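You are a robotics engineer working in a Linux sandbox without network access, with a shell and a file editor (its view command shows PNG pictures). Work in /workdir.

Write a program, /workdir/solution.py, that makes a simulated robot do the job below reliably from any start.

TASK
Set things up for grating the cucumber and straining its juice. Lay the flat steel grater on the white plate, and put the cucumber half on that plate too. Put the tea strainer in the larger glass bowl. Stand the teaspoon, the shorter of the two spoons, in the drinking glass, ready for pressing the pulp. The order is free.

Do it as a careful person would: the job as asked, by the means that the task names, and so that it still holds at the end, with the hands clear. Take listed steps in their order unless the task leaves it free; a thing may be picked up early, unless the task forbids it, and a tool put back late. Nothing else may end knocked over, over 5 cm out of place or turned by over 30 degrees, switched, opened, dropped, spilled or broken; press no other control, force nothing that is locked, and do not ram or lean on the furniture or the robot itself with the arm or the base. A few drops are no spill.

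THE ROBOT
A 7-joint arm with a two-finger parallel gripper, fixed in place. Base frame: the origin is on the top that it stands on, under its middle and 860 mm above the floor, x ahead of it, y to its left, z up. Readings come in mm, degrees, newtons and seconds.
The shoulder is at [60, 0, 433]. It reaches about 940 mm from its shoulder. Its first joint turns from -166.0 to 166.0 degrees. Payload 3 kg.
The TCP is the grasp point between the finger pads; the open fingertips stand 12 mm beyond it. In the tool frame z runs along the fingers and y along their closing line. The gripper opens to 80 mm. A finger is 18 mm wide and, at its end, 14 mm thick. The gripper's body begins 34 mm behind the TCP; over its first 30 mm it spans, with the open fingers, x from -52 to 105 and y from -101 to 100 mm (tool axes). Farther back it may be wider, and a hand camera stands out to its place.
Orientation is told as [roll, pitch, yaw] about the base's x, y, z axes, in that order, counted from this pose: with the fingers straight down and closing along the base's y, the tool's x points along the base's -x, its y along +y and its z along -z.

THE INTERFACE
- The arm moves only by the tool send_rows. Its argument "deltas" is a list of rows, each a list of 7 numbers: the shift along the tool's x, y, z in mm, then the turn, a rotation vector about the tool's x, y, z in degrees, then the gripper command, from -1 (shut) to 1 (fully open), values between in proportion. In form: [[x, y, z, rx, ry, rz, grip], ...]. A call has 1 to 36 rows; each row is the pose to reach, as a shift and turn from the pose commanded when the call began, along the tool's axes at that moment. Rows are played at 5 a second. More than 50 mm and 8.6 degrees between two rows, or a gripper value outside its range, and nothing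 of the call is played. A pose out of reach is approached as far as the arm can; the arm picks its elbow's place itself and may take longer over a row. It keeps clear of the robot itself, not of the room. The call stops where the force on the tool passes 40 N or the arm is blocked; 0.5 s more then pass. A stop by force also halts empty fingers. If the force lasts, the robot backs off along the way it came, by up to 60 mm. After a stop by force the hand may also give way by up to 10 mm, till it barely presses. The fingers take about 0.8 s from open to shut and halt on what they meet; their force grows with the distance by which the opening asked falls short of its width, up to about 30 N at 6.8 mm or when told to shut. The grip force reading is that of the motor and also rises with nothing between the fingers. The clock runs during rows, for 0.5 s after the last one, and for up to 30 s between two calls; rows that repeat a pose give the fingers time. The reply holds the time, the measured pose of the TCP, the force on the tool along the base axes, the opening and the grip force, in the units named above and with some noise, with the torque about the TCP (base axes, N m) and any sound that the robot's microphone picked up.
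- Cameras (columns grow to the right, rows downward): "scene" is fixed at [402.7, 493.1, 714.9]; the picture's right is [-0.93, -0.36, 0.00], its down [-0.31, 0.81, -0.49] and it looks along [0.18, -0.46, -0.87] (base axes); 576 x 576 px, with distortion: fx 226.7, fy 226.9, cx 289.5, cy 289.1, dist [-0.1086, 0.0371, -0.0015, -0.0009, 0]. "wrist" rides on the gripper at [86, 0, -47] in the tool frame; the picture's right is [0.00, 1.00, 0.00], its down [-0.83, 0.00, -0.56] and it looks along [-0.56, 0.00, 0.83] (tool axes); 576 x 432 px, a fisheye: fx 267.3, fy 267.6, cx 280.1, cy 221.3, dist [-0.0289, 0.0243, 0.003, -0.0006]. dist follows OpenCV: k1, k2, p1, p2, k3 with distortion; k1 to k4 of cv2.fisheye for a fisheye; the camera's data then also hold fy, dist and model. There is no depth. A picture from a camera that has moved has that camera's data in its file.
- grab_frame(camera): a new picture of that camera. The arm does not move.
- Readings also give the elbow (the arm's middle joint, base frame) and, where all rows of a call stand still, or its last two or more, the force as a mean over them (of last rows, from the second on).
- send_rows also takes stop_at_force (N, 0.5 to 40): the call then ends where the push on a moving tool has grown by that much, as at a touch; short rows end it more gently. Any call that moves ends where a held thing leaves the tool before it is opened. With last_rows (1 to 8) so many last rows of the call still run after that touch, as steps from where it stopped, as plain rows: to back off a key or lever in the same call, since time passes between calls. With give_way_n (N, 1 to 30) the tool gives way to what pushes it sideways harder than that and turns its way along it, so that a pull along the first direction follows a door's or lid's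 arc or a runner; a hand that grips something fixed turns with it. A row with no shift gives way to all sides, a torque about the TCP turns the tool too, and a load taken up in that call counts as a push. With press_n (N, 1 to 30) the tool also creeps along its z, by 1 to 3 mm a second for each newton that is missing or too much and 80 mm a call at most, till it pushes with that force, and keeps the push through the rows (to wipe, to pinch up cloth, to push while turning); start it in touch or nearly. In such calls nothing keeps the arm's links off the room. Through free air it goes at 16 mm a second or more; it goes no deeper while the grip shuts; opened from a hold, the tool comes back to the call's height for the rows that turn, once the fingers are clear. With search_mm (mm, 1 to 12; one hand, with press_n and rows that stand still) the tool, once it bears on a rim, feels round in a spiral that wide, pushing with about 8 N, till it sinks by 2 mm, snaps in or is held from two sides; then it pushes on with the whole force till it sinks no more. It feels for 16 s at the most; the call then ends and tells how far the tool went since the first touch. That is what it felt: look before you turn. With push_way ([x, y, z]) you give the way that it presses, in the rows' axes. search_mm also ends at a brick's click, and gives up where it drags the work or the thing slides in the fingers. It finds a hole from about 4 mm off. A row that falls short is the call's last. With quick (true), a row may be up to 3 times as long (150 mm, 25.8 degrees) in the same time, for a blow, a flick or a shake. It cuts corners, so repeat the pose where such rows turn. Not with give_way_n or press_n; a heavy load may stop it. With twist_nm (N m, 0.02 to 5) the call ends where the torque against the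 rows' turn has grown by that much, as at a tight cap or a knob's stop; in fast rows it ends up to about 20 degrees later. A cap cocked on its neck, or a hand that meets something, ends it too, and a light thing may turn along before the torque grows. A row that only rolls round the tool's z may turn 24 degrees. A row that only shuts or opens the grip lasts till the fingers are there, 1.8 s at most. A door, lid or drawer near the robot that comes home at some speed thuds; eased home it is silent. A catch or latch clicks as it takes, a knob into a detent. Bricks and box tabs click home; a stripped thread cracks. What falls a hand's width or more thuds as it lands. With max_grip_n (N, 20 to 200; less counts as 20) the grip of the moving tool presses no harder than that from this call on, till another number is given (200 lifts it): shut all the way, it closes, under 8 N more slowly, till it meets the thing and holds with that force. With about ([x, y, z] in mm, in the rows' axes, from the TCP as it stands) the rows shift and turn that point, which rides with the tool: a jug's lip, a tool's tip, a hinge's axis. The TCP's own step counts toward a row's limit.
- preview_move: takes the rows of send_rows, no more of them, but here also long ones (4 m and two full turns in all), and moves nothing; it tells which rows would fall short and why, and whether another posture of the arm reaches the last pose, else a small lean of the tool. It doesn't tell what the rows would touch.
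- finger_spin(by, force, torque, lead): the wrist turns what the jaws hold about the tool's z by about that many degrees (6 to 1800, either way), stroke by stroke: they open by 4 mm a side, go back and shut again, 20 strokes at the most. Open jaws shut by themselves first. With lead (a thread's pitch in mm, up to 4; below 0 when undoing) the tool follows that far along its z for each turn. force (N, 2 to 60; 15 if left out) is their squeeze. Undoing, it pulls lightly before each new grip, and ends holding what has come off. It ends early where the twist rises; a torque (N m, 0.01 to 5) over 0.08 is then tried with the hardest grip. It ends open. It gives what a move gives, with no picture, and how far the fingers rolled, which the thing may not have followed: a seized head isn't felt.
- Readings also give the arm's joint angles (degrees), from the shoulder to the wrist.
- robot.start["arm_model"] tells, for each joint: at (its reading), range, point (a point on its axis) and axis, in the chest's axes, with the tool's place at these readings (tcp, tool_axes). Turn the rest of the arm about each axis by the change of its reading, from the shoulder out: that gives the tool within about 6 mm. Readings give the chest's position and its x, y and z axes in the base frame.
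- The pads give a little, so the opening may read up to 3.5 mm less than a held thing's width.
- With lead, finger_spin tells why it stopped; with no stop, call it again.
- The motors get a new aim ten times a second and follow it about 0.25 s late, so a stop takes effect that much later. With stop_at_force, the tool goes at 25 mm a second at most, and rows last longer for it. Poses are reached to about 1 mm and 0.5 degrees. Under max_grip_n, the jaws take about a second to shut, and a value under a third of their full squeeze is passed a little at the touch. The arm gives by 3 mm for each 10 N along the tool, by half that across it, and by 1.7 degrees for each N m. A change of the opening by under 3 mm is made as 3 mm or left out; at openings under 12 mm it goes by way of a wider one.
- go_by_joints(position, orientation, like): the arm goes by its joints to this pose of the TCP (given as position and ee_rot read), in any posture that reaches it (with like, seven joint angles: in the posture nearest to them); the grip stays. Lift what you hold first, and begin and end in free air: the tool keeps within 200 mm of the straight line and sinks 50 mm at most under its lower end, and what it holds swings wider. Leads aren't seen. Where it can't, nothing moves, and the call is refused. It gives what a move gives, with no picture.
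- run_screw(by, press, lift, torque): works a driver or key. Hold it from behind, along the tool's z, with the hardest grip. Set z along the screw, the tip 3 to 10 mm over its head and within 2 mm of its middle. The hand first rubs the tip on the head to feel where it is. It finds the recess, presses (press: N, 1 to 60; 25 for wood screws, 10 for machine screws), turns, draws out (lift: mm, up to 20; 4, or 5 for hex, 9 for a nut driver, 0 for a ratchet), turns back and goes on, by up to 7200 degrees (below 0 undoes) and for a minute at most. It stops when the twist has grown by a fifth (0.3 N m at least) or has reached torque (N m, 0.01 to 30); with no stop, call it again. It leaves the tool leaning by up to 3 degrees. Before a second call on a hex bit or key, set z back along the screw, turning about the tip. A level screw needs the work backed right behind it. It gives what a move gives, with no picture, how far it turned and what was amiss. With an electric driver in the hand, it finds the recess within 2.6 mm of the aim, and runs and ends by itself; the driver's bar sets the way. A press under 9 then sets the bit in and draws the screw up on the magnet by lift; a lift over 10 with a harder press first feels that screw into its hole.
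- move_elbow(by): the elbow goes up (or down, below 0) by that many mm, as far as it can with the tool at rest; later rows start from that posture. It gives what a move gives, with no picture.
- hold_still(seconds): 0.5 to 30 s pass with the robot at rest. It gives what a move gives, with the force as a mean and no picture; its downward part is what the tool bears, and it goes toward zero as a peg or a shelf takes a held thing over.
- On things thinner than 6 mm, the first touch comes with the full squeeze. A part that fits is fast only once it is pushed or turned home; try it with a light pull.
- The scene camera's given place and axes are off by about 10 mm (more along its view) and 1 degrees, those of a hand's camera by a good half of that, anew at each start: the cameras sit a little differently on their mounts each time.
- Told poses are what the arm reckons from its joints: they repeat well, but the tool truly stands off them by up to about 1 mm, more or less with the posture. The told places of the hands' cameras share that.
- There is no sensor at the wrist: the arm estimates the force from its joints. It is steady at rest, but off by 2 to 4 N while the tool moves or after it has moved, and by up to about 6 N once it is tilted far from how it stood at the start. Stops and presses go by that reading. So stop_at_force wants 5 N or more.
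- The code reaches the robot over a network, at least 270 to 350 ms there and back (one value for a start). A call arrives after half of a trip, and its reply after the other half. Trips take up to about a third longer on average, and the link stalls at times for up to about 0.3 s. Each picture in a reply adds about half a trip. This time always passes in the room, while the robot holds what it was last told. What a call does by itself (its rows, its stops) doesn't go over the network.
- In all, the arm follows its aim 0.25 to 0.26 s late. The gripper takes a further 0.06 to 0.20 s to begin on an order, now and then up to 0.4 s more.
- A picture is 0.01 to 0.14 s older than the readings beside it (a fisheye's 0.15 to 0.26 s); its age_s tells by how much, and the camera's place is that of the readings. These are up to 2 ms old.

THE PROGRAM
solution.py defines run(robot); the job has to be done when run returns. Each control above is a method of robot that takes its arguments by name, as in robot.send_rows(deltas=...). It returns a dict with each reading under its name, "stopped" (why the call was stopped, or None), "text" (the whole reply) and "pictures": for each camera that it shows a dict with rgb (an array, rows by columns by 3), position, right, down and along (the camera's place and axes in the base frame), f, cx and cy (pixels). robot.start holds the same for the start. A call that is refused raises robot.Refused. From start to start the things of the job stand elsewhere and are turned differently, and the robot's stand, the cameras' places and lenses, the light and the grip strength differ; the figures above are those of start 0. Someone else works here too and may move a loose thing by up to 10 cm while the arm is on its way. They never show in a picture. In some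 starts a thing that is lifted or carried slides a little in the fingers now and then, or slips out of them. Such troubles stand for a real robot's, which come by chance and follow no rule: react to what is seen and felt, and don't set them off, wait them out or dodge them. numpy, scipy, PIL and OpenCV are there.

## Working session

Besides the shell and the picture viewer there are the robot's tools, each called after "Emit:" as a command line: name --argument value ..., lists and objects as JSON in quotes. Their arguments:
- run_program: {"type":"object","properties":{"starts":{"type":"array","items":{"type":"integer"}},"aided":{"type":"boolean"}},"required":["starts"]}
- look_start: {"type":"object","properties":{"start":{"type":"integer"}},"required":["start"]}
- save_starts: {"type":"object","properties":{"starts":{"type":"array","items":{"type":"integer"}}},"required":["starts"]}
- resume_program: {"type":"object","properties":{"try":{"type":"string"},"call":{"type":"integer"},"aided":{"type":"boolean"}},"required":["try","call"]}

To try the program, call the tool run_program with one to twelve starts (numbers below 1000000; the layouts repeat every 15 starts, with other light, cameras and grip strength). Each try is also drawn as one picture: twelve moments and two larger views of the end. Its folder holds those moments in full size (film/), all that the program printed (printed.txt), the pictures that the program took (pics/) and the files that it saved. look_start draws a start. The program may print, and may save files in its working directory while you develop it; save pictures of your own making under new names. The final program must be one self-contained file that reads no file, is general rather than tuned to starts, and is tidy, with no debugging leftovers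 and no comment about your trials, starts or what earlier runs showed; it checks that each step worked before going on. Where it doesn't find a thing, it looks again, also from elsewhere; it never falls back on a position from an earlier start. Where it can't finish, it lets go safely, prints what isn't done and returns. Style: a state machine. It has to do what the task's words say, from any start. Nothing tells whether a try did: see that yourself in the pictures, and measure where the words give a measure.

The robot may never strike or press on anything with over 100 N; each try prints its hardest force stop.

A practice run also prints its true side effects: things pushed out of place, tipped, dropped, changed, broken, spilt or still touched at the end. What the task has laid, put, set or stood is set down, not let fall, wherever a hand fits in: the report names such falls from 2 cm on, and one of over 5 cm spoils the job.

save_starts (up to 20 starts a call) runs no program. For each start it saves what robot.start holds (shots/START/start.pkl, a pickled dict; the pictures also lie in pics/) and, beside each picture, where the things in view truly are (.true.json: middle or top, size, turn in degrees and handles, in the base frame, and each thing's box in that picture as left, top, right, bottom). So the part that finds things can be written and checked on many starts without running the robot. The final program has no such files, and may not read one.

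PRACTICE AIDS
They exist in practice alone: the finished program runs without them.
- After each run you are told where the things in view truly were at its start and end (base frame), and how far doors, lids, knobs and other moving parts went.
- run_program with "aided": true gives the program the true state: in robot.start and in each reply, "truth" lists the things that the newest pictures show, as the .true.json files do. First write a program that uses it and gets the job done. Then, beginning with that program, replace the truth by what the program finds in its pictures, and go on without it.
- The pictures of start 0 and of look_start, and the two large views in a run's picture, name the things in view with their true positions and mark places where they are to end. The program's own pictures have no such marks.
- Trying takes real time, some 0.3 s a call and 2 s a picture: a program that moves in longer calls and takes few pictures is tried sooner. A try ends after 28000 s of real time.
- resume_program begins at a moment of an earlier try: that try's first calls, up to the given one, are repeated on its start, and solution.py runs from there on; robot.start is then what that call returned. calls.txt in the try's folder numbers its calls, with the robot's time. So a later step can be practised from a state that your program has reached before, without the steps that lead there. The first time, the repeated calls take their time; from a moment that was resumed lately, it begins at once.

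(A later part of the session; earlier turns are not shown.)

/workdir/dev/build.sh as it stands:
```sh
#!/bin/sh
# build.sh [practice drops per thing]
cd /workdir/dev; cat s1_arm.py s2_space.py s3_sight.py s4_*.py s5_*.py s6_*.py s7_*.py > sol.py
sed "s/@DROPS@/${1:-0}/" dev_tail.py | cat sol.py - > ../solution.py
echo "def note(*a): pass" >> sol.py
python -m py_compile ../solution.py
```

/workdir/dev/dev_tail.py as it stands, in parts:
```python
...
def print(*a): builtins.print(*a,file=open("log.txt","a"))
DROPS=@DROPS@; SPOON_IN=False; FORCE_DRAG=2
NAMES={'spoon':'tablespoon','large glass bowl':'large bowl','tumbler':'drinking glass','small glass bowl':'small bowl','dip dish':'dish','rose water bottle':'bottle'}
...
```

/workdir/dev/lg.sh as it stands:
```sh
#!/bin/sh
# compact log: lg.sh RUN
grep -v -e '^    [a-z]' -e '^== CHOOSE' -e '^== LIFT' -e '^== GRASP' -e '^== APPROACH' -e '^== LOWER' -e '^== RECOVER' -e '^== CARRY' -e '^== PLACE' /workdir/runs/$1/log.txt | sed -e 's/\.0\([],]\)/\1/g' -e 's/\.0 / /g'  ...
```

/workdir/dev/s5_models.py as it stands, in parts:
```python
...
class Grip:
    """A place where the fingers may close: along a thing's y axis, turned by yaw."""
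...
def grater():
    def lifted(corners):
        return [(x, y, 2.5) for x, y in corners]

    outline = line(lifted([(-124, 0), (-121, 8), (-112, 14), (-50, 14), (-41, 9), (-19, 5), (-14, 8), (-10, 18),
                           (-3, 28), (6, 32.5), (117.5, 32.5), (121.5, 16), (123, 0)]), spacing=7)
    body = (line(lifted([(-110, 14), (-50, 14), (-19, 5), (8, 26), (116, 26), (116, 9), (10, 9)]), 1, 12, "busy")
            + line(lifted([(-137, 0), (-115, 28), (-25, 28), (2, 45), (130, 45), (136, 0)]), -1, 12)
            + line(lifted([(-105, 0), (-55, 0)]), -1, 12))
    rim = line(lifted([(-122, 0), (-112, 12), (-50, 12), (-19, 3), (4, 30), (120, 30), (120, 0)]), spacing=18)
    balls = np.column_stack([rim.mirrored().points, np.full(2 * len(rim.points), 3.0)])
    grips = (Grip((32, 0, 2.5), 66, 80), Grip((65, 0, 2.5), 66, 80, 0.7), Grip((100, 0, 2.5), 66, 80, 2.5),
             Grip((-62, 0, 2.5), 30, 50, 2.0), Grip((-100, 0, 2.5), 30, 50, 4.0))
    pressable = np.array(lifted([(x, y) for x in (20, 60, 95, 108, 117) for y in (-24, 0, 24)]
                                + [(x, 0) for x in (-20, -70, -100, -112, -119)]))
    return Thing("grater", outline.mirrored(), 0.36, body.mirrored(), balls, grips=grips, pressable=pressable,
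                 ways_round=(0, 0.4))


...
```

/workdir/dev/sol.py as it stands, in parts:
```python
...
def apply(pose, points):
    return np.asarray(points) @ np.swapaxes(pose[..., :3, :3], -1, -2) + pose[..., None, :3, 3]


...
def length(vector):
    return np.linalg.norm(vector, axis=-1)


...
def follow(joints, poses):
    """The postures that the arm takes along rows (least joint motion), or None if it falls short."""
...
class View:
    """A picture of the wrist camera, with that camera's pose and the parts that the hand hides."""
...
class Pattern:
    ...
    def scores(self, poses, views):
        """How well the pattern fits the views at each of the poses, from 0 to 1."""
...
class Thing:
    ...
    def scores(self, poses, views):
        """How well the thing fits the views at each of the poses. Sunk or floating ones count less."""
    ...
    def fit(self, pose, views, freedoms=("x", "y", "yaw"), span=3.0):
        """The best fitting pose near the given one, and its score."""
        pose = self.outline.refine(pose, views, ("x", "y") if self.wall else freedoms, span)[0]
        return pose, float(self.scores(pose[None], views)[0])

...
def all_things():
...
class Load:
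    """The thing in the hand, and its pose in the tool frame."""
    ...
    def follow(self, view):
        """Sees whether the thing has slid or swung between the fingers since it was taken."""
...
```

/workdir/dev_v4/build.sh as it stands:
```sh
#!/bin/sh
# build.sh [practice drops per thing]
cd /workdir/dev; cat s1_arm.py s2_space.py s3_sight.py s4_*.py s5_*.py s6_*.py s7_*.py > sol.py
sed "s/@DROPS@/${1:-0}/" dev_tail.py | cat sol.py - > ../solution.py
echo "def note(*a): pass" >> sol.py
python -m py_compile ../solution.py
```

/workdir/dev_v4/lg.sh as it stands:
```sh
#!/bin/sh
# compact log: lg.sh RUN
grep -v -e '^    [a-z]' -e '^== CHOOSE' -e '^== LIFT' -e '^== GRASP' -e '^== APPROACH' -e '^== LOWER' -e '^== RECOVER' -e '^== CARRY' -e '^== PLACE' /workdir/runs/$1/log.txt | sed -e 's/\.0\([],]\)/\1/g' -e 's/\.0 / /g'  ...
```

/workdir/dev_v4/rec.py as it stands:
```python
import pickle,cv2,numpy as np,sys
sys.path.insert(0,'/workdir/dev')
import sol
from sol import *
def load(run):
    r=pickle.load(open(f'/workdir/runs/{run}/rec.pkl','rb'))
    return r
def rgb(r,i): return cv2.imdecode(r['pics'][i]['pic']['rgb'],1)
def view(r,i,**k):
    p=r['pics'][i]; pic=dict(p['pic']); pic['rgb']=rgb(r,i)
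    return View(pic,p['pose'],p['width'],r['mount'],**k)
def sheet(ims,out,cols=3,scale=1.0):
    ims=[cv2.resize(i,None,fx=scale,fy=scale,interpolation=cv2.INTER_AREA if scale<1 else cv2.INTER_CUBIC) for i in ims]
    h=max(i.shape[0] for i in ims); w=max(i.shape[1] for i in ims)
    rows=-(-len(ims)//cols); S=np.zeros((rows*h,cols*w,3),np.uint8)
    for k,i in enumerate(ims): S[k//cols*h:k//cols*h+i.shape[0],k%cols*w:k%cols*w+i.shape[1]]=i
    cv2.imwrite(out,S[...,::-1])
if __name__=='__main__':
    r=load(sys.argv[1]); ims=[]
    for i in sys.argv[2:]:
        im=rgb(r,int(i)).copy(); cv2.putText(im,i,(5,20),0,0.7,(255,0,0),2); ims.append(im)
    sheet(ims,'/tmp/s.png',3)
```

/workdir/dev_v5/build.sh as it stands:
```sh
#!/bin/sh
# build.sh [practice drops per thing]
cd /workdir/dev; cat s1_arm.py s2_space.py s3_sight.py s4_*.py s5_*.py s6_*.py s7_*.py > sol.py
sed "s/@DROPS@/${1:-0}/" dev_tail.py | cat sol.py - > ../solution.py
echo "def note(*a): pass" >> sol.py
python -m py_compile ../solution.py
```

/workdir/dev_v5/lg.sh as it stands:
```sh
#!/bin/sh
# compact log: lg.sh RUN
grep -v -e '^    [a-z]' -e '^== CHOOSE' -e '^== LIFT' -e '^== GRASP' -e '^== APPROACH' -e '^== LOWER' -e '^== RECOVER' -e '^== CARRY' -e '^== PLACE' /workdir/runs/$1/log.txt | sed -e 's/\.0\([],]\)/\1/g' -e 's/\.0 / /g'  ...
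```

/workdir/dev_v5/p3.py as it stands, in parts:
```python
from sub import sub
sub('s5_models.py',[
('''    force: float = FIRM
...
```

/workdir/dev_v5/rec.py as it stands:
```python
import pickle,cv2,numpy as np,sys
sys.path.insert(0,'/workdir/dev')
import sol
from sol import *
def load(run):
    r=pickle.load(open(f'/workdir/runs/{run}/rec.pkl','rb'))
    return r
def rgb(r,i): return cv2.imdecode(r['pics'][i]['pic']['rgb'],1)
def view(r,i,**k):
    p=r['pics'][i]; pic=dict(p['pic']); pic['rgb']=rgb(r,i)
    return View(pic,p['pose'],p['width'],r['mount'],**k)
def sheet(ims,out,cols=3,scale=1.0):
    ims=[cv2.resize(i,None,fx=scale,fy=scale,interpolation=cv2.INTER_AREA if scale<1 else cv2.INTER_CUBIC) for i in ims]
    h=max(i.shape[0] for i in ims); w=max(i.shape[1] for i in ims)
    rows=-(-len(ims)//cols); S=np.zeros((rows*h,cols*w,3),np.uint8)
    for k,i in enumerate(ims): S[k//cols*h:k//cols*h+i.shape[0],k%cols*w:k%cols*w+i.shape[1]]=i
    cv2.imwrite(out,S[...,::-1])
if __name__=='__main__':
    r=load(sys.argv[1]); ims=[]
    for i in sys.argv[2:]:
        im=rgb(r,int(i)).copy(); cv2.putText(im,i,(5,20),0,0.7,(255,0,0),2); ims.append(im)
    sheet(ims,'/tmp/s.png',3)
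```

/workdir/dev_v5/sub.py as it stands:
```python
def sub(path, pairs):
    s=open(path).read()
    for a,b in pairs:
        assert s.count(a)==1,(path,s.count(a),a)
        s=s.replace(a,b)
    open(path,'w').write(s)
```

View /tmp/s.png

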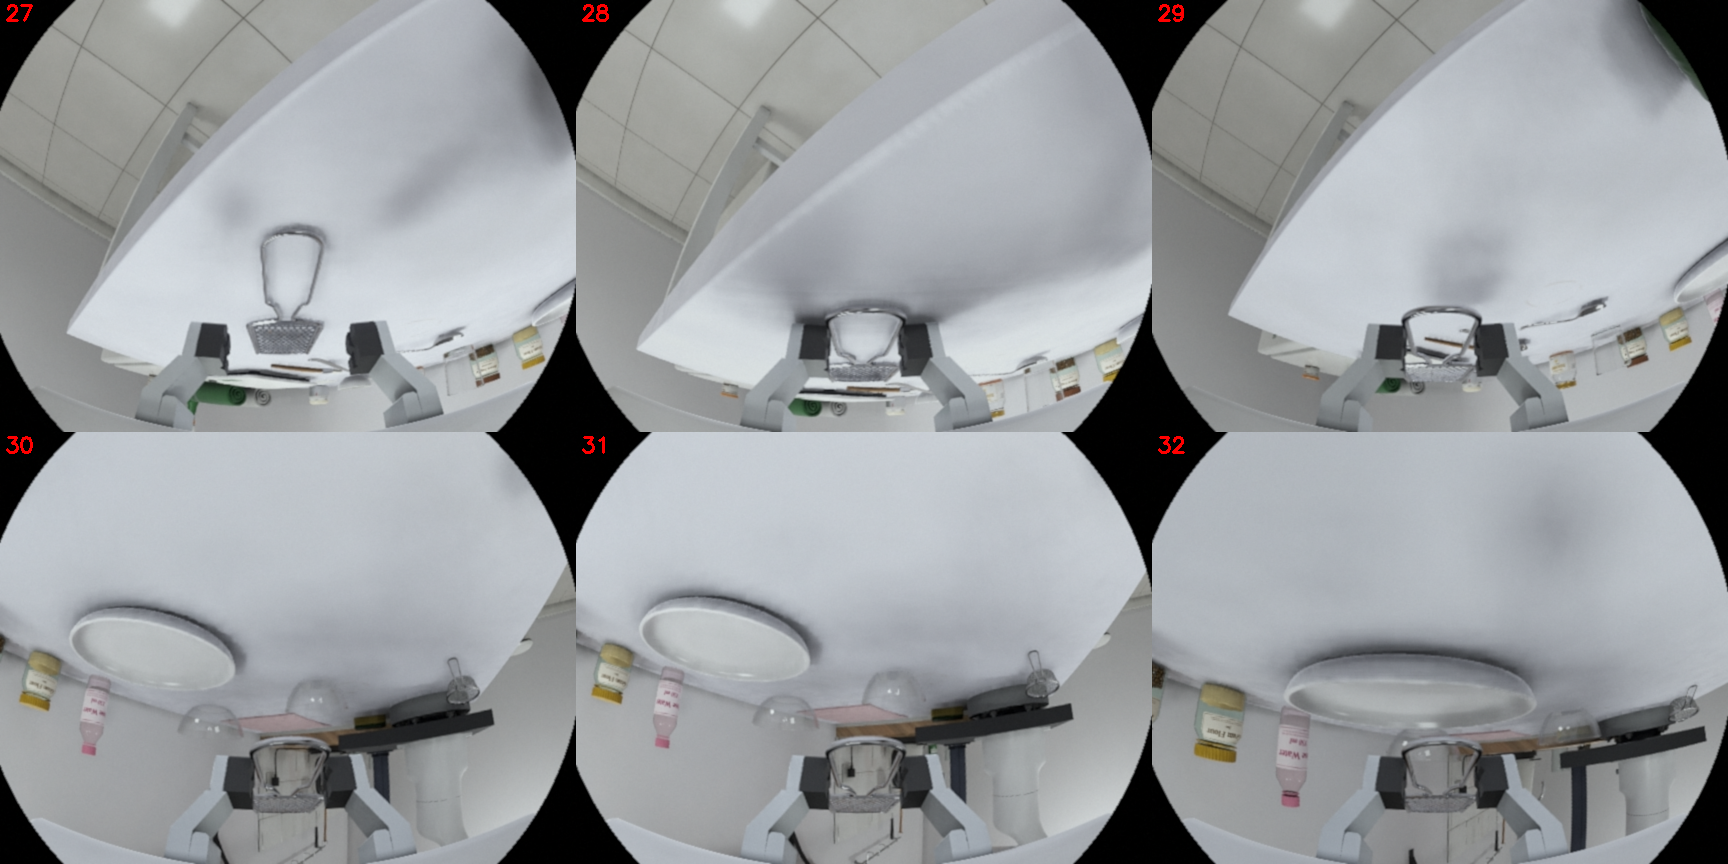

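```bash
cd /workdir/dev && cat > t40.py <<'E'
# dataset of holds: (name, first view, pose, later views, truth centres/tilts)
from sol import *
import rec,sys,glob,pickle,os
CZ={'grater':2,'cucumber half':19,'tea strainer':24,'teaspoon':7}; out=[]
for d in sorted(glob.glob('../runs/01[2-9]*')+glob.glob('../runs/02*')):
    run=os.path.basename(d)
    if not os.path.exists(d+'/rec.pkl'): continue
    r=rec.load(run); pics=r['pics']
    for x in r['rec']:
        if x['what']!='plan' or x['name']=='cucumber half' or x['pic']+4>=len(pics): continue
        k=x['pic']; th=all_things()[x['name']]; w=pics[k+3]['width']
        if not(1<w<72 and pics[k+2]['width']>w+5 and pics[k+1]['width']>78): continue
        pose=th.fit(x['poses'][x['name']],[rec.view(r,k+1)],span=4.0)[0]; seq=[]
        for i in range(k+3,len(pics)):
            if abs(pics[i]['width']-w)>6: break
            t=[t for t in pics[i]['truth'] or [] if t['name']==x['name']]
            if t: seq.append((i,pics[i],np.array(t[0]['centre']),t[0]['tilt']))
        if len(seq)>1 and seq[0][0]==k+3: out.append((run,x['name'],pose,r['mount'],seq))
pickle.dump(out,open('holds.pkl','wb')); print(len(out),sum(len(o[4])-1 for o in out))
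E
python t40.py; cat > t41.py <<'E'
from sol import *
import pickle,sys
CZ={'grater':2,'cucumber half':19,'tea strainer':24,'teaspoon':7}
def V(p,m):
    pic=dict(p['pic']); pic['rgb']=cv2.imdecode(pic['rgb'],1); return View(pic,p['pose'],p['width'],m)
T=all_things(); E={}
for run,n,pose,m,seq in pickle.load(open('holds.pkl','rb')):
    th=T[n]; th.pose=pose; L=Load(th,V(seq[0][1],m)); line_=''; bad=False
    for i,p,c,tilt in seq[1:]:
        v=V(p,m); L.follow(v); r=[]
        for h in (L.first_hold,L.hold):
            W=v.tool@h; t=np.degrees(np.arccos(np.clip(W[2,2],-1,1)))
            dt=abs(t-tilt) if n!='grater' else abs(t-min(tilt,180-tilt))
            r.append((length(apply(W,[[0,0,CZ[n]]])[0]-c),dt))
        E.setdefault(n,[]).append([*r[0],*r[1]]); line_+=f" {i}:{r[0][0]:.0f}/{r[0][1]:.0f}>{r[1][0]:.0f}/{r[1][1]:.0f}{'D' if L.dangles else ''}"
        bad|=max(r[0][0],r[1][0])>7 or max(r[0][1],r[1][1])>7 or L.dangles
    g=np.linalg.inv(L.first_hold)
    if bad and len(sys.argv)>1: print(run[1:3],run[-2:],n[:6],f"x{g[0,3]:.0f}{'+' if g[0,0]>0 else '-'} n{len(L.marks.points)}",line_[:150])
for n,e in E.items(): e=np.array(e); print(n,len(e),'mean',e.mean(0).round(1),'n>8',(e>8).sum(0))
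E
python t41.py v
```

```text
106 245
12 31 tea st x63- n40  87:4/3>4/3 88:4/6>8/4
12 31 tea st x-10- n34  97:2/3>2/3 98:31/81>31/81D 99:30/74>30/74D 100:30/84>30/84D 101:31/79>31/79D 102:31/80>31/80D 103:33/79>33/79D 104:33/82>33/82D 105:37/76>37/76D 106:
12 31 tea st x-10- n32  116:2/3>2/3 117:2/7>2/1 118:2/8>2/0
12 34 tea st x-10- n28  86:2/4>2/4 87:3/9>3/9 88:3/9>3/9
13 35 tea st x-10- n0  144:12/133>12/133 145:13/24>13/24 146:12/24>12/24
13 35 teaspo x-38+ n33  156:2/16>2/16 157:2/3>2/3
13 35 teaspo x-48+ n22  163:21/15>4/15 164:31/26>7/4 165:31/26>6/4
13 38 teaspo x5- n21  101:1/16>1/16 102:1/17>1/17
13 38 teaspo x-48+ n25  111:3/91>3/91 112:2/91>2/91
13 38 teaspo x-48+ n34  121:4/92>4/92 122:5/92>5/92
16 36 tea st x46- n27  52:9/12>9/12 53:8/0>8/0
18 36 tea st x46- n21  28:5/18>1/22 29:4/0>3/10
19 40 tea st x-10- n34  93:3/0>3/0 94:46/49>46/49D 95:46/50>46/50D
19 43 teaspo x-49+ n34  70:1/2>1/2 71:5/4>5/4 72:10/8>26/32
20 38 grater x-100- n31  29:1/0>41/20 30:1/1>45/9 31:1/0>46/14 32:1/1>41/13
grater 69 mean [2.3 0.3 4.7 1.1] n>8 [0 0 4 4]
tea strainer 87 mean [ 6.8 13.8  6.9 13.7] n>8 [17 20 18 20]
teaspoon 89 mean [2.8 6.6 2.  6.4] n>8 [ 4 11  1  9]
```

```bash
cd /workdir/dev && cat > t42.py <<'E'
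from sol import *
import sol,pickle,sys
CZ={'grater':2,'cucumber half':19,'tea strainer':24,'teaspoon':7}
def V(p,m):
    pic=dict(p['pic']); pic['rgb']=cv2.imdecode(pic['rgb'],1); return View(pic,p['pose'],p['width'],m)
T=all_things(); N=[]
sol.note=lambda *a:N.append(a)
for run,n,pose,m,seq in pickle.load(open('holds.pkl','rb')):
    th=T[n]; th.pose=pose; L=Load(th,V(seq[0][1],m))
    for i,p,c,tilt in seq[1:]:
        v=V(p,m); old=L.hold; L.follow(v)
        if L.hold is not old:
            a=N[-1]; o=th.outline.scores(v.tool@np.array([old,L.hold]),[v]); b=th.body.scores(v.tool@np.array([old,L.hold]),[v])
            e=[length(apply(v.tool@h,[[0,0,CZ[n]]])[0]-c) for h in (old,L.hold)]
            print(run[1:3],run[-2:],n[:6],i,'marks %.2f>%.2f'%a[3:5],np.int32(a[5]),'outline %.2f>%.2f'%tuple(o),'body %.2f>%.2f'%tuple(b),'err %.0f>%.0f'%tuple(e))
E
python t42.py
```

```text
12 31 tea st 88 marks 0.50>0.74 [-6  4  2] outline 0.21>0.18 body 0.48>0.38 err 4>8
12 31 tea st 117 marks 0.39>0.62 [ 0 -2  8] outline 0.19>0.35 body 0.28>0.55 err 2>2
12 31 grater 199 marks 0.39>0.57 [-2  0 -2] outline 0.15>0.39 body 0.63>0.67 err 2>2
12 32 teaspo 130 marks 0.14>0.28 [-4  0 -2] outline 0.10>0.15 body 0.41>0.40 err 4>2
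13 35 tea st 128 marks 0.44>0.70 [ 0 -2  0] outline 0.29>0.47 body 0.71>0.80 err 2>2
13 35 teaspo 163 marks 0.15>0.44 [  0   0 -30] outline 0.12>0.20 body 0.14>0.21 err 21>4
13 37 teaspo 107 marks 0.28>0.59 [  6   0 -10] outline 0.36>0.49 body 0.74>0.71 err 6>3
16 36 teaspo 94 marks 0.40>0.60 [0 4 4] outline 0.05>0.16 body 0.34>0.37 err 1>3
16 36 teaspo 163 marks 0.42>0.60 [0 4 4] outline 0.09>0.19 body 0.34>0.39 err 0>2
16 36 teaspo 173 marks 0.41>0.58 [2 2 4] outline 0.08>0.24 body 0.33>0.39 err 1>2
17 36 teaspo 67 marks 0.33>0.50 [ 2  0 -8] outline 0.27>0.40 body 0.44>0.51 err 6>1
18 36 tea st 28 marks 0.17>0.39 [ 4 -2 -4] outline 0.06>0.10 body 0.46>0.47 err 5>1
18 36 tea st 29 marks 0.27>0.60 [ 8  7 10] outline 0.08>0.13 body 0.56>0.50 err 1>3
19 41 teaspo 69 marks 0.33>0.55 [-4  0  0] outline 0.32>0.39 body 0.64>0.65 err 3>4
19 42 teaspo 80 marks 0.57>0.78 [ 2  0 -6] outline 0.55>0.39 body 0.43>0.23 err 1>3
19 43 tea st 57 marks 0.43>0.59 [0 4 8] outline 0.20>0.25 body 0.25>0.42 err 2>4
19 43 teaspo 72 marks 0.24>0.46 [ 2  2 24] outline 0.19>0.27 body 0.30>0.23 err 10>26
20 38 grater 29 marks 0.21>0.61 [ 0  7 20] outline 0.08>0.38 body 0.35>0.49 err 1>41
20 38 grater 30 marks 0.13>0.40 [10  4 22] outline 0.17>0.29 body 0.37>0.24 err 39>45
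20 38 grater 32 marks 0.12>0.37 [ 8  0 22] outline 0.00>0.29 body 0.17>0.30 err 46>41
```

```bash
cd /workdir/dev && python - <<'E'
from sub import sub
sub('s5_models.py',[("Grip((-100, 0, 2.5), 30, 50, 4.0))","Grip((-100, 0, 2.5), 30, 50, 4.0, for_parking=True))")])
sub('dev_tail.py',[("FORCE_DRAG=2","FORCE_DRAG=0")])
E
./build.sh; (timeout 570 python t8.py 0 1 2 3 4 5 6 7 > /tmp/a 2>&1 & timeout 570 python t8.py 8 9 10 11 12 13 14 > /tmp/b 2>&1; wait); cat /tmp/a /tmp/b
```

```text
0 grater x32 y0 a0 b-0 cam- c1.6+0.2 t4 | cucumb x8 y0 a-0 b0 cam+ c0.3+0.8 t0 | tea st x-10 y0 a15 b0 cam- c0.7+0.7 t18 s33 | teaspo x-38 y0 a15 b4 cam+ c2.0+1.9 t51 s66 5
1 grater x32 y0 a-15 b0 cam- c2.0+0.6 t19 | cucumb x8 y0 a0 b0 cam- c0.3+1.0 t0 | tea st x-10 y0 a0 b-0 cam- c0.3+1.1 t33 s33 | teaspo x-48 y0 a25 b-0 cam+ c1.9+0.8 t36 s61 6
2 grater x32 y0 a0 b-0 cam- c1.6+0.2 t4 | cucumb x8 y0 a-0 b0 cam+ c0.4+1.1 t0 | PARK tea st x44 y50 a-20 b-23 cam- c3.0+3.7 t30 s0 > tea st x-10 y0 a15 b0 cam- c0.5+0.7 t18 s33 | teaspo x-48 y0 a25 b-0 cam+ c2.5+1.3 t36 s61 7
3 grater x32 y0 a-15 b-0 cam- c2.0+0.6 t19 | cucumb x8 y0 a-0 b0 cam+ c0.3+0.8 t0 | tea st x-10 y0 a0 b-4 cam- c1.4+1.5 t33 s33 | teaspo x-48 y0 a15 b-0 cam+ c1.7+1.0 t46 s61 6
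4 grater x32 y0 a0 b0 cam- c1.7+0.3 t4 | cucumb x8 y0 a-0 b0 cam+ c0.4+0.9 t0 | tea st x-10 y0 a0 b4 cam- c0.7+3.3 t33 s33 | teaspo x-48 y0 a25 b-0 cam+ c1.8+0.7 t36 s61 8
5 grater x65 y0 a-15 b-0 cam- c3.5+0.7 t19 | cucumb x8 y0 a0 b-0 cam- c0.5+1.0 t0 | PARK tea st x44 y-50 a-31 b31 cam- c3.4+2.9 t43 s0 > tea st x-10 y0 a15 b0 cam- c0.6+0.7 t18 s33 | teaspo x-48 y0 a15 b-0 cam+ c1.7+1.0 t46 s61 6
6 grater x32 y0 a0 b0 cam- c1.6+0.2 t4 | cucumb x8 y0 a0 b0 cam- c0.4+0.9 t0 | tea st x-10 y0 a15 b0 cam- c1.1+0.9 t18 s33 | teaspo x-48 y0 a15 b0 cam+ c1.6+1.7 t46 s61 6
7 grater x32 y0 a0 b0 cam- c1.8+0.2 t4 | cucumb x8 y0 a0 b-0 cam- c0.4+1.0 t0 | tea st x-10 y0 a15 b-0 cam- c1.2+0.8 t18 s33 | teaspo x-48 y0 a25 b0 cam+ c2.4+0.9 t36 s61 5
8 PARK grater x-62 y0 a15 b-0 cam+ c4.6+2.4 t15 > grater x32 y0 a0 b-0 cam- c1.3+0.1 t4 | cucumb x8 y0 a-0 b0 cam+ c0.3+0.9 t0 | tea st x-10 y0 a35 b0 cam+ c2.6+0.5 t2 s33 | PARK teaspo x5 y0 a-15 b-4 cam+ c3.1+2.6 t16 s0 > teaspo x-48 y0 a15 b0 cam+ c1.9+3.6 t64 s78 9
9 grater x32 y0 a0 b-0 cam- c1.6+0.2 t4 | cucumb x8 y0 a-0 b0 cam+ c0.3+0.8 t0 | tea st x-10 y0 a15 b-4 cam- c1.1+1.3 t18 s33 | teaspo x-17 y0 a15 b-0 cam+ c1.0+3.0 t46 s61 6
10 grater x32 y0 a25 b0 cam+ c2.3+0.7 t21 | cucumb x8 y0 a35 b-0 cam+ c1.1+1.7 t35 | PARK tea st x44 y35 a-25 b-17 cam- c2.9+1.4 t30 s0 > tea st x-10 y0 a0 b0 cam- c0.4+1.4 t33 s33 | teaspo x-48 y0 a25 b0 cam+ c1.9+1.0 t36 s61 8
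11 grater x32 y0 a25 b0 cam+ c2.9+0.7 t21 | cucumb x8 y0 a0 b-0 cam- c0.4+0.8 t0 | tea st x-10 y0 a15 b-0 cam- c1.8+1.2 t18 s33 | teaspo x-48 y0 a25 b-0 cam+ c2.0+0.7 t36 s61 4
12 grater x32 y0 a0 b-0 cam- c1.5+0.2 t4 | cucumb x8 y0 a-0 b0 cam+ c0.3+1.0 t0 | PARK tea st x44 y-35 a-25 b17 cam- c3.6+2.2 t30 s0 > tea st x-10 y0 a15 b-4 cam- c1.6+1.3 t18 s33 | PARK teaspo x-17 y0 a-0 b8 cam+ c2.8+1.8 t8 s0 > teaspo x-48 y0 a15 b0 cam+ c1.7+2.9 t51 s65 14
13 grater x32 y0 a0 b-0 cam- c1.7+0.3 t4 | cucumb x8 y0 a-0 b0 cam+ c0.4+0.9 t0 | tea st x-10 y0 a15 b-4 cam- c1.2+1.6 t18 s33 | teaspo x-48 y0 a15 b0 cam+ c1.8+1.1 t46 s61 6
14 grater x65 y0 a-15 b-0 cam- c3.0+0.5 t19 | cucumb x8 y0 a0 b-0 cam- c0.4+0.9 t0 | tea st x-10 y0 a-15 b0 cam- c2.2+2.2 t48 s33 | teaspo x-17 y0 a15 b-4 cam+ c1.4+3.1 t46 s61 5
```

```bash
cd /workdir/dev && ./build.sh 1 && cat > sm.sh <<'E'
#!/bin/sh
# short summary: sm.sh RUNPREFIX
for d in /workdir/runs/$1_*; do s=$(basename $d); echo "#### $s"; ./lg.sh $s | grep -e '^[A-Z]' -e 'left the tool' -e 'practice' -e 'blocked' -e 'passed' -e DANG -e FINISH -e 'plan.*PARK' -e 'plan.*DRAG' -e 'SURVEY [a-z]' -e Traceback -e Error | grep -v -e '^Done' -e 'SURVEY  call' -e 'has slipped out' | cut -c1-100; done
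E
chmod +x sm.sh
```

```text
(no output)
```

Emit:
run_program --starts '[45,47,48,49,59]' --aided true

```text
start 45: the program ran to its end; ended at 1836 s after 790 calls; force stops 1, the hardest at 40 N; side effects: none; picture: runs/021_start45/film.png
truly, at the start (base frame, mm): grater middle [730.0, 50.0, 2.0], turned -9.0 degrees; plate middle [462.0, 289.0, 11.0], turned -168.0 degrees; cucumber half middle [565.0, -62.0, 19.0], turned -127.0 degrees; tea strainer middle [421.0, 100.0, 24.0], turned -177.0 degrees; large glass bowl middle [203.0, 461.0, 35.0], turned -5.0 degrees; teaspoon middle [823.0, 24.0, 7.0], turned -89.0 degrees; tumbler middle [780.0, 324.0, 46.0], turned -42.0 degrees; small glass bowl middle [250.0, 202.0, 24.0], turned 0.0 degrees
truly, at the end (base frame, mm): grater middle [599.0, 58.0, 2.0], turned -61.0 degrees; plate middle [474.0, 294.0, 11.0], turned -168.0 degrees; cucumber half middle [504.0, 253.0, 25.0], turned -89.0 degrees; tea strainer middle [175.0, 435.0, 57.0], turned 41.0 degrees; large glass bowl middle [203.0, 461.0, 35.0], turned -5.0 degrees; teaspoon middle [794.0, 328.0, 66.0], turned -151.0 degrees; tumbler middle [780.0, 324.0, 46.0], turned -41.0 degrees; spoon middle [885.0, 222.0, 9.0], turned 93.0 degrees; mask brush middle [946.0, 203.0, 4.0], turned 98.0 degrees; lid middle [685.0, 577.0, 86.0], turned -6.0 degrees; dip dish middle [990.0, 442.0, 15.0], turned 0.0 degrees; honey jar middle [880.0, 562.0, 48.0], turned 10.0 degrees; brown sugar jar middle [685.0, 577.0, 45.0], turned -6.0 degrees; lid middle [570.0, 567.0, 86.0], turned -6.0 degrees; gram flour jar middle [570.0, 567.0, 45.0], turned -6.0 degrees; kitchen scale middle [1110.0, 242.0, 9.0], turned -4.0 degrees
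truly, parts that move: kitchen scale tare button slides from 0 (shut) to 2 (open) mm: -0 at the start, -0 to -0 on the way, -0 at the end; kettle switch turns from 0 (shut) to 14 (open) degrees: 0 at the start, 0 to 0 on the way, 0 at the end; kettle lid turns from 0 (shut) to 82 (open) degrees: -0 at the start, -0 to -0 on the way, -0 at the end

start 47: the program ran to its end; ended at 704 s after 341 calls; force stops 0; side effects: cucumber half was dropped, not set down; cucumber half was let fall 8 cm into its place; picture: runs/021_start47/film.png
truly, at the start (base frame, mm): grater middle [447.0, -456.0, 2.0], turned -40.0 degrees; plate middle [376.0, -210.0, 11.0], turned -48.0 degrees; cucumber half middle [289.0, -394.0, 19.0], turned -165.0 degrees; tea strainer middle [119.0, -194.0, 24.0], turned -148.0 degrees; large glass bowl middle [384.0, 155.0, 35.0], turned -33.0 degrees; teaspoon middle [593.0, -571.0, 7.0], turned -17.0 degrees; tumbler middle [581.0, -142.0, 46.0], turned 2.0 degrees; oil dropper bottle middle [676.0, 111.0, 610.0], turned -49.0 degrees; oil dropper bottle middle [634.0, 153.0, 610.0], turned -55.0 degrees; clay mask jar middle [740.0, 47.0, 595.0], turned -43.0 degrees; lid middle [619.0, 125.0, 144.0], turned -37.0 degrees; lid middle [740.0, 47.0, 618.0], turned -43.0 degrees; lid middle [676.0, 111.0, 645.0], turned -49.0 degrees; lid middle [634.0, 153.0, 645.0], turned -55.0 degrees; lid middle [556.0, 214.0, 659.0], turned -18.0 degrees; lid middle [708.0, 43.0, 86.0], turned -51.0 degrees
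truly, at the end (base frame, mm): grater middle [349.0, -250.0, 18.0], turned -60.0 degrees; plate middle [376.0, -210.0, 11.0], turned -48.0 degrees; cucumber half middle [306.0, -385.0, 36.0], turned -42.0 degrees; tea strainer middle [141.0, -135.0, 24.0], turned -153.0 degrees; large glass bowl middle [384.0, 155.0, 35.0], turned -33.0 degrees; teaspoon middle [593.0, -571.0, 7.0], turned -17.0 degrees; tumbler middle [581.0, -142.0, 46.0], turned 2.0 degrees; small glass bowl middle [223.0, 11.0, 24.0], turned -45.0 degrees
truly, parts that move: kettle switch turns from 0 (shut) to 14 (open) degrees: 0 at the start, 0 to 0 on the way, 0 at the end; kettle lid turns from 0 (shut) to 82 (open) degrees: -0 at the start, -0 to -0 on the way, -0 at the end; kitchen scale tare button slides from 0 (shut) to 2 (open) mm: -0 at the start, -0 to -0 on the way, -0 at the end

start 48: the program ran to its end; ended at 1650 s after 704 calls; force stops 0; side effects: grater was dropped, not set down; teaspoon was dropped, not set down; picture: runs/021_start48/film.png
truly, at the start (base frame, mm): grater middle [859.0, -102.0, 2.0], turned 87.0 degrees; plate middle [498.0, 227.0, 11.0], turned -73.0 degrees; cucumber half middle [559.0, -41.0, 19.0], turned -135.0 degrees; tea strainer middle [334.0, -39.0, 24.0], turned -51.0 degrees; large glass bowl middle [236.0, 454.0, 35.0], turned -104.0 degrees; teaspoon middle [706.0, 106.0, 7.0], turned 99.0 degrees; tumbler middle [703.0, 396.0, 46.0], turned -104.0 degrees; small glass bowl middle [250.0, 155.0, 24.0], turned 0.0 degrees
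truly, at the end (base frame, mm): grater middle [500.0, 303.0, 18.0], turned 135.0 degrees; plate middle [453.0, 286.0, 11.0], turned -74.0 degrees; cucumber half middle [406.0, 324.0, 25.0], turned -38.0 degrees; tea strainer middle [214.0, 433.0, 57.0], turned 72.0 degrees; large glass bowl middle [231.0, 469.0, 35.0], turned -110.0 degrees; teaspoon middle [607.0, 54.0, 7.0], turned -3.0 degrees; tumbler middle [703.0, 396.0, 46.0], turned -104.0 degrees; lid middle [450.0, 515.0, 144.0], turned 8.0 degrees; rose water bottle middle [450.0, 515.0, 74.0], turned 8.0 degrees; lid middle [570.0, 520.0, 86.0], turned -6.0 degrees; gram flour jar middle [570.0, 520.0, 45.0], turned -6.0 degrees; lid middle [685.0, 530.0, 86.0], turned -6.0 degrees; brown sugar jar middle [685.0, 530.0, 45.0], turned -6.0 degrees; small glass bowl middle [249.0, 155.0, 24.0], turned 1.0 degrees; lid middle [880.0, 515.0, 93.0], turned 10.0 degrees
truly, parts that move: kitchen scale tare button slides from 0 (shut) to 2 (open) mm: -0 at the start, -0 to -0 on the way, -0 at the end

start 49: the program ran to its end; ended at 1094 s after 481 calls; force stops 0; side effects: grater was dropped, not set down; picture: runs/021_start49/film.png
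truly, at the start (base frame, mm): grater middle [539.0, -511.0, 2.0], turned -95.0 degrees; plate middle [455.0, -105.0, 11.0], turned 50.0 degrees; cucumber half middle [222.0, -332.0, 19.0], turned 66.0 degrees; tea strainer middle [343.0, -278.0, 24.0], turned -30.0 degrees; large glass bowl middle [519.0, 217.0, 35.0], turned 52.0 degrees; teaspoon middle [603.0, -260.0, 7.0], turned 111.0 degrees; tumbler middle [868.0, -214.0, 46.0], turned 70.0 degrees; oats jar middle [476.0, 328.0, 617.0], turned 13.0 degrees; lid middle [688.0, 123.0, 144.0], turned -37.0 degrees; small glass bowl middle [292.0, 9.0, 24.0], turned -45.0 degrees; rice flour jar middle [377.0, 381.0, 617.0], turned -33.0 degrees; green clay jar middle [546.0, 289.0, 617.0], turned -60.0 degrees; coffee jar middle [591.0, 178.0, 617.0], turned -18.0 degrees; face cloth middle [260.0, 379.0, 3.0], its own corners [[78.0, 368.0, 4.0], [263.0, 201.0, 3.0], [434.0, 387.0, 4.0], [248.0, 553.0, 4.0]], 100% lying open; lid middle [476.0, 328.0, 659.0], turned 13.0 degrees; rose water bottle middle [688.0, 123.0, 74.0], turned -37.0 degrees
truly, at the end (base frame, mm): grater middle [412.0, -140.0, 19.0], turned -75.0 degrees; plate middle [457.0, -110.0, 11.0], turned 50.0 degrees; cucumber half middle [442.0, -50.0, 26.0], turned 100.0 degrees; tea strainer middle [492.0, 189.0, 57.0], turned 50.0 degrees; large glass bowl middle [517.0, 216.0, 35.0], turned 51.0 degrees; teaspoon middle [880.0, -214.0, 68.0], turned -180.0 degrees; tumbler middle [868.0, -214.0, 46.0], turned 70.0 degrees; lid middle [688.0, 123.0, 144.0], turned -37.0 degrees; rose water bottle middle [688.0, 123.0, 74.0], turned -37.0 degrees; small glass bowl middle [292.0, 9.0, 24.0], turned -45.0 degrees; face cloth middle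 [260.0, 379.0, 3.0], its own corners [[78.0, 368.0, 4.0], [263.0, 201.0, 3.0], [434.0, 387.0, 4.0], [248.0, 553.0, 4.0]], 100% lying open; lid middle [776.0, 41.0, 86.0], turned -51.0 degrees; gram flour jar middle [776.0, 41.0, 45.0], turned -51.0 degrees; green clay jar middle [546.0, 289.0, 617.0], turned -60.0 degrees; oats jar middle [476.0, 328.0, 617.0], turned 13.0 degrees; coffee jar middle [591.0, 178.0, 617.0], turned -18.0 degrees
truly, parts that move: kettle lid turns from 0 (shut) to 82 (open) degrees: -0 at the start, -0 to -0 on the way, -0 at the end; kettle switch turns from 0 (shut) to 14 (open) degrees: 0 at the start, 0 to 0 on the way, 0 at the end; kitchen scale tare button slides from 0 (shut) to 2 (open) mm: -0 at the start, -0 to -0 on the way, -0 at the end

start 59: the program ran to its end; ended at 704 s after 347 calls; force stops 0; side effects: none; picture: runs/021_start59/film.png
truly, at the start (base frame, mm): grater middle [926.0, -57.0, 2.0], turned 81.0 degrees; plate middle [626.0, 180.0, 11.0], turned 0.0 degrees; cucumber half middle [620.0, -10.0, 19.0], turned -26.0 degrees; tea strainer middle [268.0, 31.0, 24.0], turned 63.0 degrees; large glass bowl middle [369.0, 442.0, 35.0], turned 50.0 degrees; teaspoon middle [795.0, 239.0, 7.0], turned 107.0 degrees; tumbler middle [760.0, 493.0, 46.0], turned 150.0 degrees; rice flour jar middle [98.0, 586.0, 617.0], turned 12.0 degrees; oats jar middle [205.0, 618.0, 617.0], turned 58.0 degrees; small glass bowl middle [326.0, 240.0, 24.0], turned 0.0 degrees; lid middle [98.0, 586.0, 659.0], turned 12.0 degrees; green clay jar middle [282.0, 641.0, 617.0], turned -15.0 degrees; face cloth middle [16.0, 502.0, 3.0], its own corners [[-105.0, 365.0, 4.0], [144.0, 378.0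, 3.0], [133.0, 630.0, 4.0], [-116.0, 617.0, 4.0]], 100% lying open; turmeric jar middle [20.0, 628.0, 617.0], turned -34.0 degrees; lid middle [205.0, 618.0, 659.0], turned 58.0 degrees; coffee jar middle [392.0, 594.0, 617.0], turned 27.0 degrees
truly, at the end (base frame, mm): grater middle [580.0, 153.0, 19.0], turned -30.0 degrees; plate middle [625.0, 182.0, 11.0], turned 1.0 degrees; cucumber half middle [671.0, 165.0, 25.0], turned -21.0 degrees; tea strainer middle [347.0, 409.0, 57.0], turned 60.0 degrees; large glass bowl middle [369.0, 442.0, 35.0], turned 50.0 degrees; teaspoon middle [779.0, 499.0, 67.0], turned -158.0 degrees; tumbler middle [766.0, 496.0, 46.0], turned 144.0 degrees; lid middle [526.0, 600.0, 144.0], turned 8.0 degrees; small glass bowl middle [326.0, 240.0, 24.0], turned 0.0 degrees; rose water bottle middle [526.0, 600.0, 74.0], turned 8.0 degrees; lid middle [646.0, 605.0, 86.0], turned -6.0 degrees; gram flour jar middle [646.0, 605.0, 45.0], turned -6.0 degrees; face cloth middle [16.0, 502.0, 3.0], its own corners [[-105.0, 365.0, 4.0], [144.0, 378.0, 3.0], [133.0, 630.0, 4.0], [-116.0, 617.0, 4.0]], 100% lying open; coffee jar middle [392.0, 594.0, 617.0], turned 27.0 degrees
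truly, parts that move: kitchen scale tare button slides from 0 (shut) to 2 (open) mm: -0 at the start, -0 to -0 on the way, -0 at the end; kettle lid turns from 0 (shut) to 82 (open) degrees: -0 at the start, -0 to -0 on the way, -0 at the end; kettle switch turns from 0 (shut) to 14 (open) degrees: 0 at the start, 0 to 0 on the way, 0 at the end
```

```bash
cd /workdir/dev; ./sm.sh 021
```

```text
#### 021_start45
DESCEND: the grater has moved
 !! send_rows call 83 practice drop [554,344,50] w 0.0
GRASP: the fingers missed the grater
 plan 6.5 PARK [-62,0,2] 30 0 a1 b-8 cam- [22,48,1,95,-1,47,-86] 
 !! send_rows call 133 stopped in row 5: the held thing left the tool [640,245,68] w 0.0
 plan 6.2 PARK [-62,0,2] 30 0 a0 b-8 cam- [20,48,3,95,-1,49,-83] 
 !! send_rows call 159 stopped in row 5: the held thing left the tool [638,243,76] w 0.0
 plan 6.1 PARK [-62,0,2] 30 0 a1 b-4 cam- [22,51,1,89,2,57,-83] 
 !! send_rows call 185 stopped in row 4: the held thing left the tool [635,246,67] w 0.0
The large bowl is not where it was thought to be.
== SURVEY tea strainer call 237 t 552
The large bowl is not where it was thought to be.
== SURVEY tea strainer call 278 t 640
The large bowl is not where it was thought to be.
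== SURVEY tea strainer call 323 t 738
The large bowl is not where it was thought to be.
== SURVEY tea strainer call 363 t 827
 !! go_by_joints call 413 practice drop [395,196,162] w 0.0
 !! send_rows call 439 stopped in row 7: the held thing left the tool [430,234,100] w 0.0
 !! send_rows call 469 practice drop [734,317,212] w 0.0
 plan inf DRAG [0,0,0] 0 0 a166 b-34 cam+ [39,63,-7,73,-45,38,-78] ([4,0,-3],[-70,-26,0])
The teaspoon has slid in the fingers.
 plan 5.9 PARK [-62,0,2] 30 0 a1 b-4 cam- [22,51,0,89,3,58,-83] 
 plan 2.3 PARK [65,0,2] 66 0 a0 b0 cam- [9,42,0,112,1,26,-23] 
 !! send_rows call 599 stopped in row 1: force passed its limit at 40 N (the  [657,92,13] w 71.5
 plan 2.4 PARK [65,0,2] 66 0 a0 b-0 cam- [7,42,1,112,-2,26,-20] 
 plan 2.4 PARK [65,0,2] 66 0 a0 b-0 cam- [9,42,-1,113,1,25,-23] 
 plan 2.4 PARK [65,0,2] 66 0 a0 b-0 cam- [7,42,1,112,-2,26,-20] 
 plan 2.4 PARK [65,0,2] 66 0 a0 b0 cam- [7,42,2,112,-3,26,-20] 
== FINISH teaspoon call 784 t 1836 real 2087 MB 340
Not done: lay the grater on the plate
#### 021_start47
 !! go_by_joints call 62 practice drop [487,-427,106] w 0.0
CARRY: the cucumber half did not get to its place
 !! go_by_joints call 125 practice drop [389,-375,121] w 0.0
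The cucumber half is not where it was thought to be.
== SURVEY cucumber half call 163 t 356
DESCEND: the fingers did not get down to the cucumber half
GRASP: the fingers missed the cucumber half
 plan 10.6 PARK [-5,0,27] 38 0 a2 b4 cam+ [89,18,5,169,-21,-7,-171] 
GRASP: the fingers missed the cucumber half
 plan 8.9 PARK [8,0,21] 38 0 a-2 b-4 cam- [97,20,1,169,-21,-11,-150] 
DESCEND: the fingers did not get down to the cucumber half
 plan 5.6 PARK [44,0,36] 70 50 a-20 b-23 cam- [-83,13,-4,162,12,35,0] 
DESCEND: the tea strainer has moved
Traceback (most recent call last):
ValueError: The truth value of an array with more than one element is ambiguous. Use a.any() or a.al
#### 021_start48
 !! go_by_joints call 58 the held thing left the tool [739,116,134] w 11.6
 !! go_by_joints call 93 practice drop [615,102,114] w 0.0
LOWER: the plate has moved
 !! go_by_joints call 126 the held thing left the tool [520,-2,121] w 7.1
 !! go_by_joints call 197 practice drop [466,117,64] w 0.0
 !! go_by_joints call 262 practice drop [275,216,152] w 0.0
 !! go_by_joints call 327 practice drop [693,304,236] w 0.0
 plan inf DRAG [0,0,0] 0 0 a-17 b-31 cam- [16,67,4,62,39,56,69] ([45,0,27],[13,-74,0])
 plan 6.5 PARK [5,0,12] 7 0 a-14 b-6 cam+ [18,66,4,67,12,37,-57] 
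GRASP: the fingers missed the teaspoon
 plan 7.3 PARK [-27,0,6] 7 0 a-13 b8 cam+ [25,68,-2,65,0,32,22] 
DESCEND: the teaspoon has moved
 plan 7.5 PARK [5,0,12] 7 0 a-13 b-8 cam+ [20,66,1,66,19,42,-87] 
GRASP: the fingers missed the teaspoon
 plan 5.1 PARK [5,0,12] 7 0 a-15 b-0 cam+ [18,64,4,70,14,39,-69] 
 plan 2.4 PARK [-27,0,6] 7 0 a-0 b0 cam+ [3,34,3,130,-6,16,-150] 
GRASP: the fingers missed the teaspoon
 plan 2.6 PARK [-27,0,6] 7 0 a-0 b-0 cam+ [0,34,5,129,-11,17,-189] 
GRASP: the fingers missed the teaspoon
 plan 2.1 PARK [-17,0,8] 7 0 a-0 b0 cam+ [7,35,0,127,0,17,-152] 
GRASP: the fingers missed the teaspoon
 plan 2.9 PARK [-17,0,8] 7 0 a-0 b-0 cam+ [-2,36,8,127,-14,18,-189] 
GRASP: the fingers missed the teaspoon
 plan 2.4 PARK [-38,0,4] 7 0 a-0 b0 cam+ [6,34,1,131,-2,16,-152] 
GRASP: the fingers missed the teaspoon
 plan 3.1 PARK [-38,0,4] 7 0 a-0 b-0 cam+ [2,34,4,130,-8,16,-186] 
 plan 4.8 PARK [-65,0,8] 17 0 a3 b0 cam- [65,22,5,132,1,56,7] 
== FINISH grater call 696 t 1649 real 1612 MB 305
Not done: stand the teaspoon in the glass
#### 021_start49
 !! send_rows call 65 practice drop [516,-207,54] w 0.0
 !! send_rows call 93 stopped in row 4: the held thing left the tool [523,-259,61] w 3.4
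 !! go_by_joints call 123 the held thing left the tool [557,-277,174] w 15.5
 !! go_by_joints call 153 the held thing left the tool [568,-59,166] w 6.3
 !! go_by_joints call 220 practice drop [354,-373,101] w 0.0
 hold w 16.9 n 30 present -0.02 best 0.09 [-8,-2,30] DANGLES [342,-281,109] y-31 t0 true [342,-279,8
The tea strainer has turned in the fingers.
 !! go_by_joints call 290 practice drop [430,-370,149] w 0.0
LOWER: the large bowl has moved
CARRY: no way to set the tea strainer down
CARRY: no way to set the tea strainer down
CARRY: no way to set the tea strainer down
 hold w 16.9 n 26 present -0.01 best 0.30 [10,2,24] DANGLES [501,-335,100] y-76 t24 true [502,-340,1
The tea strainer has turned in the fingers.
CARRY: no way to set the tea strainer down
The tea strainer has turned in the fingers.
CARRY: no way to set the tea strainer down
The tea strainer has turned in the fingers.
CARRY: no way to set the tea strainer down
The tea strainer has turned in the fingers.
CARRY: no way to set the tea strainer down
The tea strainer has turned in the fingers.
CARRY: no way to set the tea strainer down
The tea strainer has turned in the fingers.
CARRY: no way to set the tea strainer down
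The tea strainer has turned in the fingers.
CARRY: no way to set the tea strainer down
LOWER: the large bowl has moved
The tea strainer has slid in the fingers.
The tea strainer has slid in the fingers.
 !! send_rows call 454 practice drop [898,-214,193] w 0.0
== FINISH tea strainer call 473 t 1093 real 1104 MB 278
#### 021_start59
 !! go_by_joints call 62 practice drop [602,343,107] w 0.0
 !! go_by_joints call 125 practice drop [687,28,64] w 0.0
 !! go_by_joints call 190 practice drop [428,212,151] w 0.0
 plan 5.1 PARK [-17,0,8] 7 0 a-0 b-4 cam+ [16,66,2,65,-2,45,91] 
 !! go_by_joints call 254 practice drop [782,271,130] w 0.0
 plan 5.6 PARK [-17,0,8] 7 0 a-15 b-4 cam+ [20,66,0,69,8,31,-9] 
== FINISH tea strainer call 339 t 704 real 627 MB 268
```

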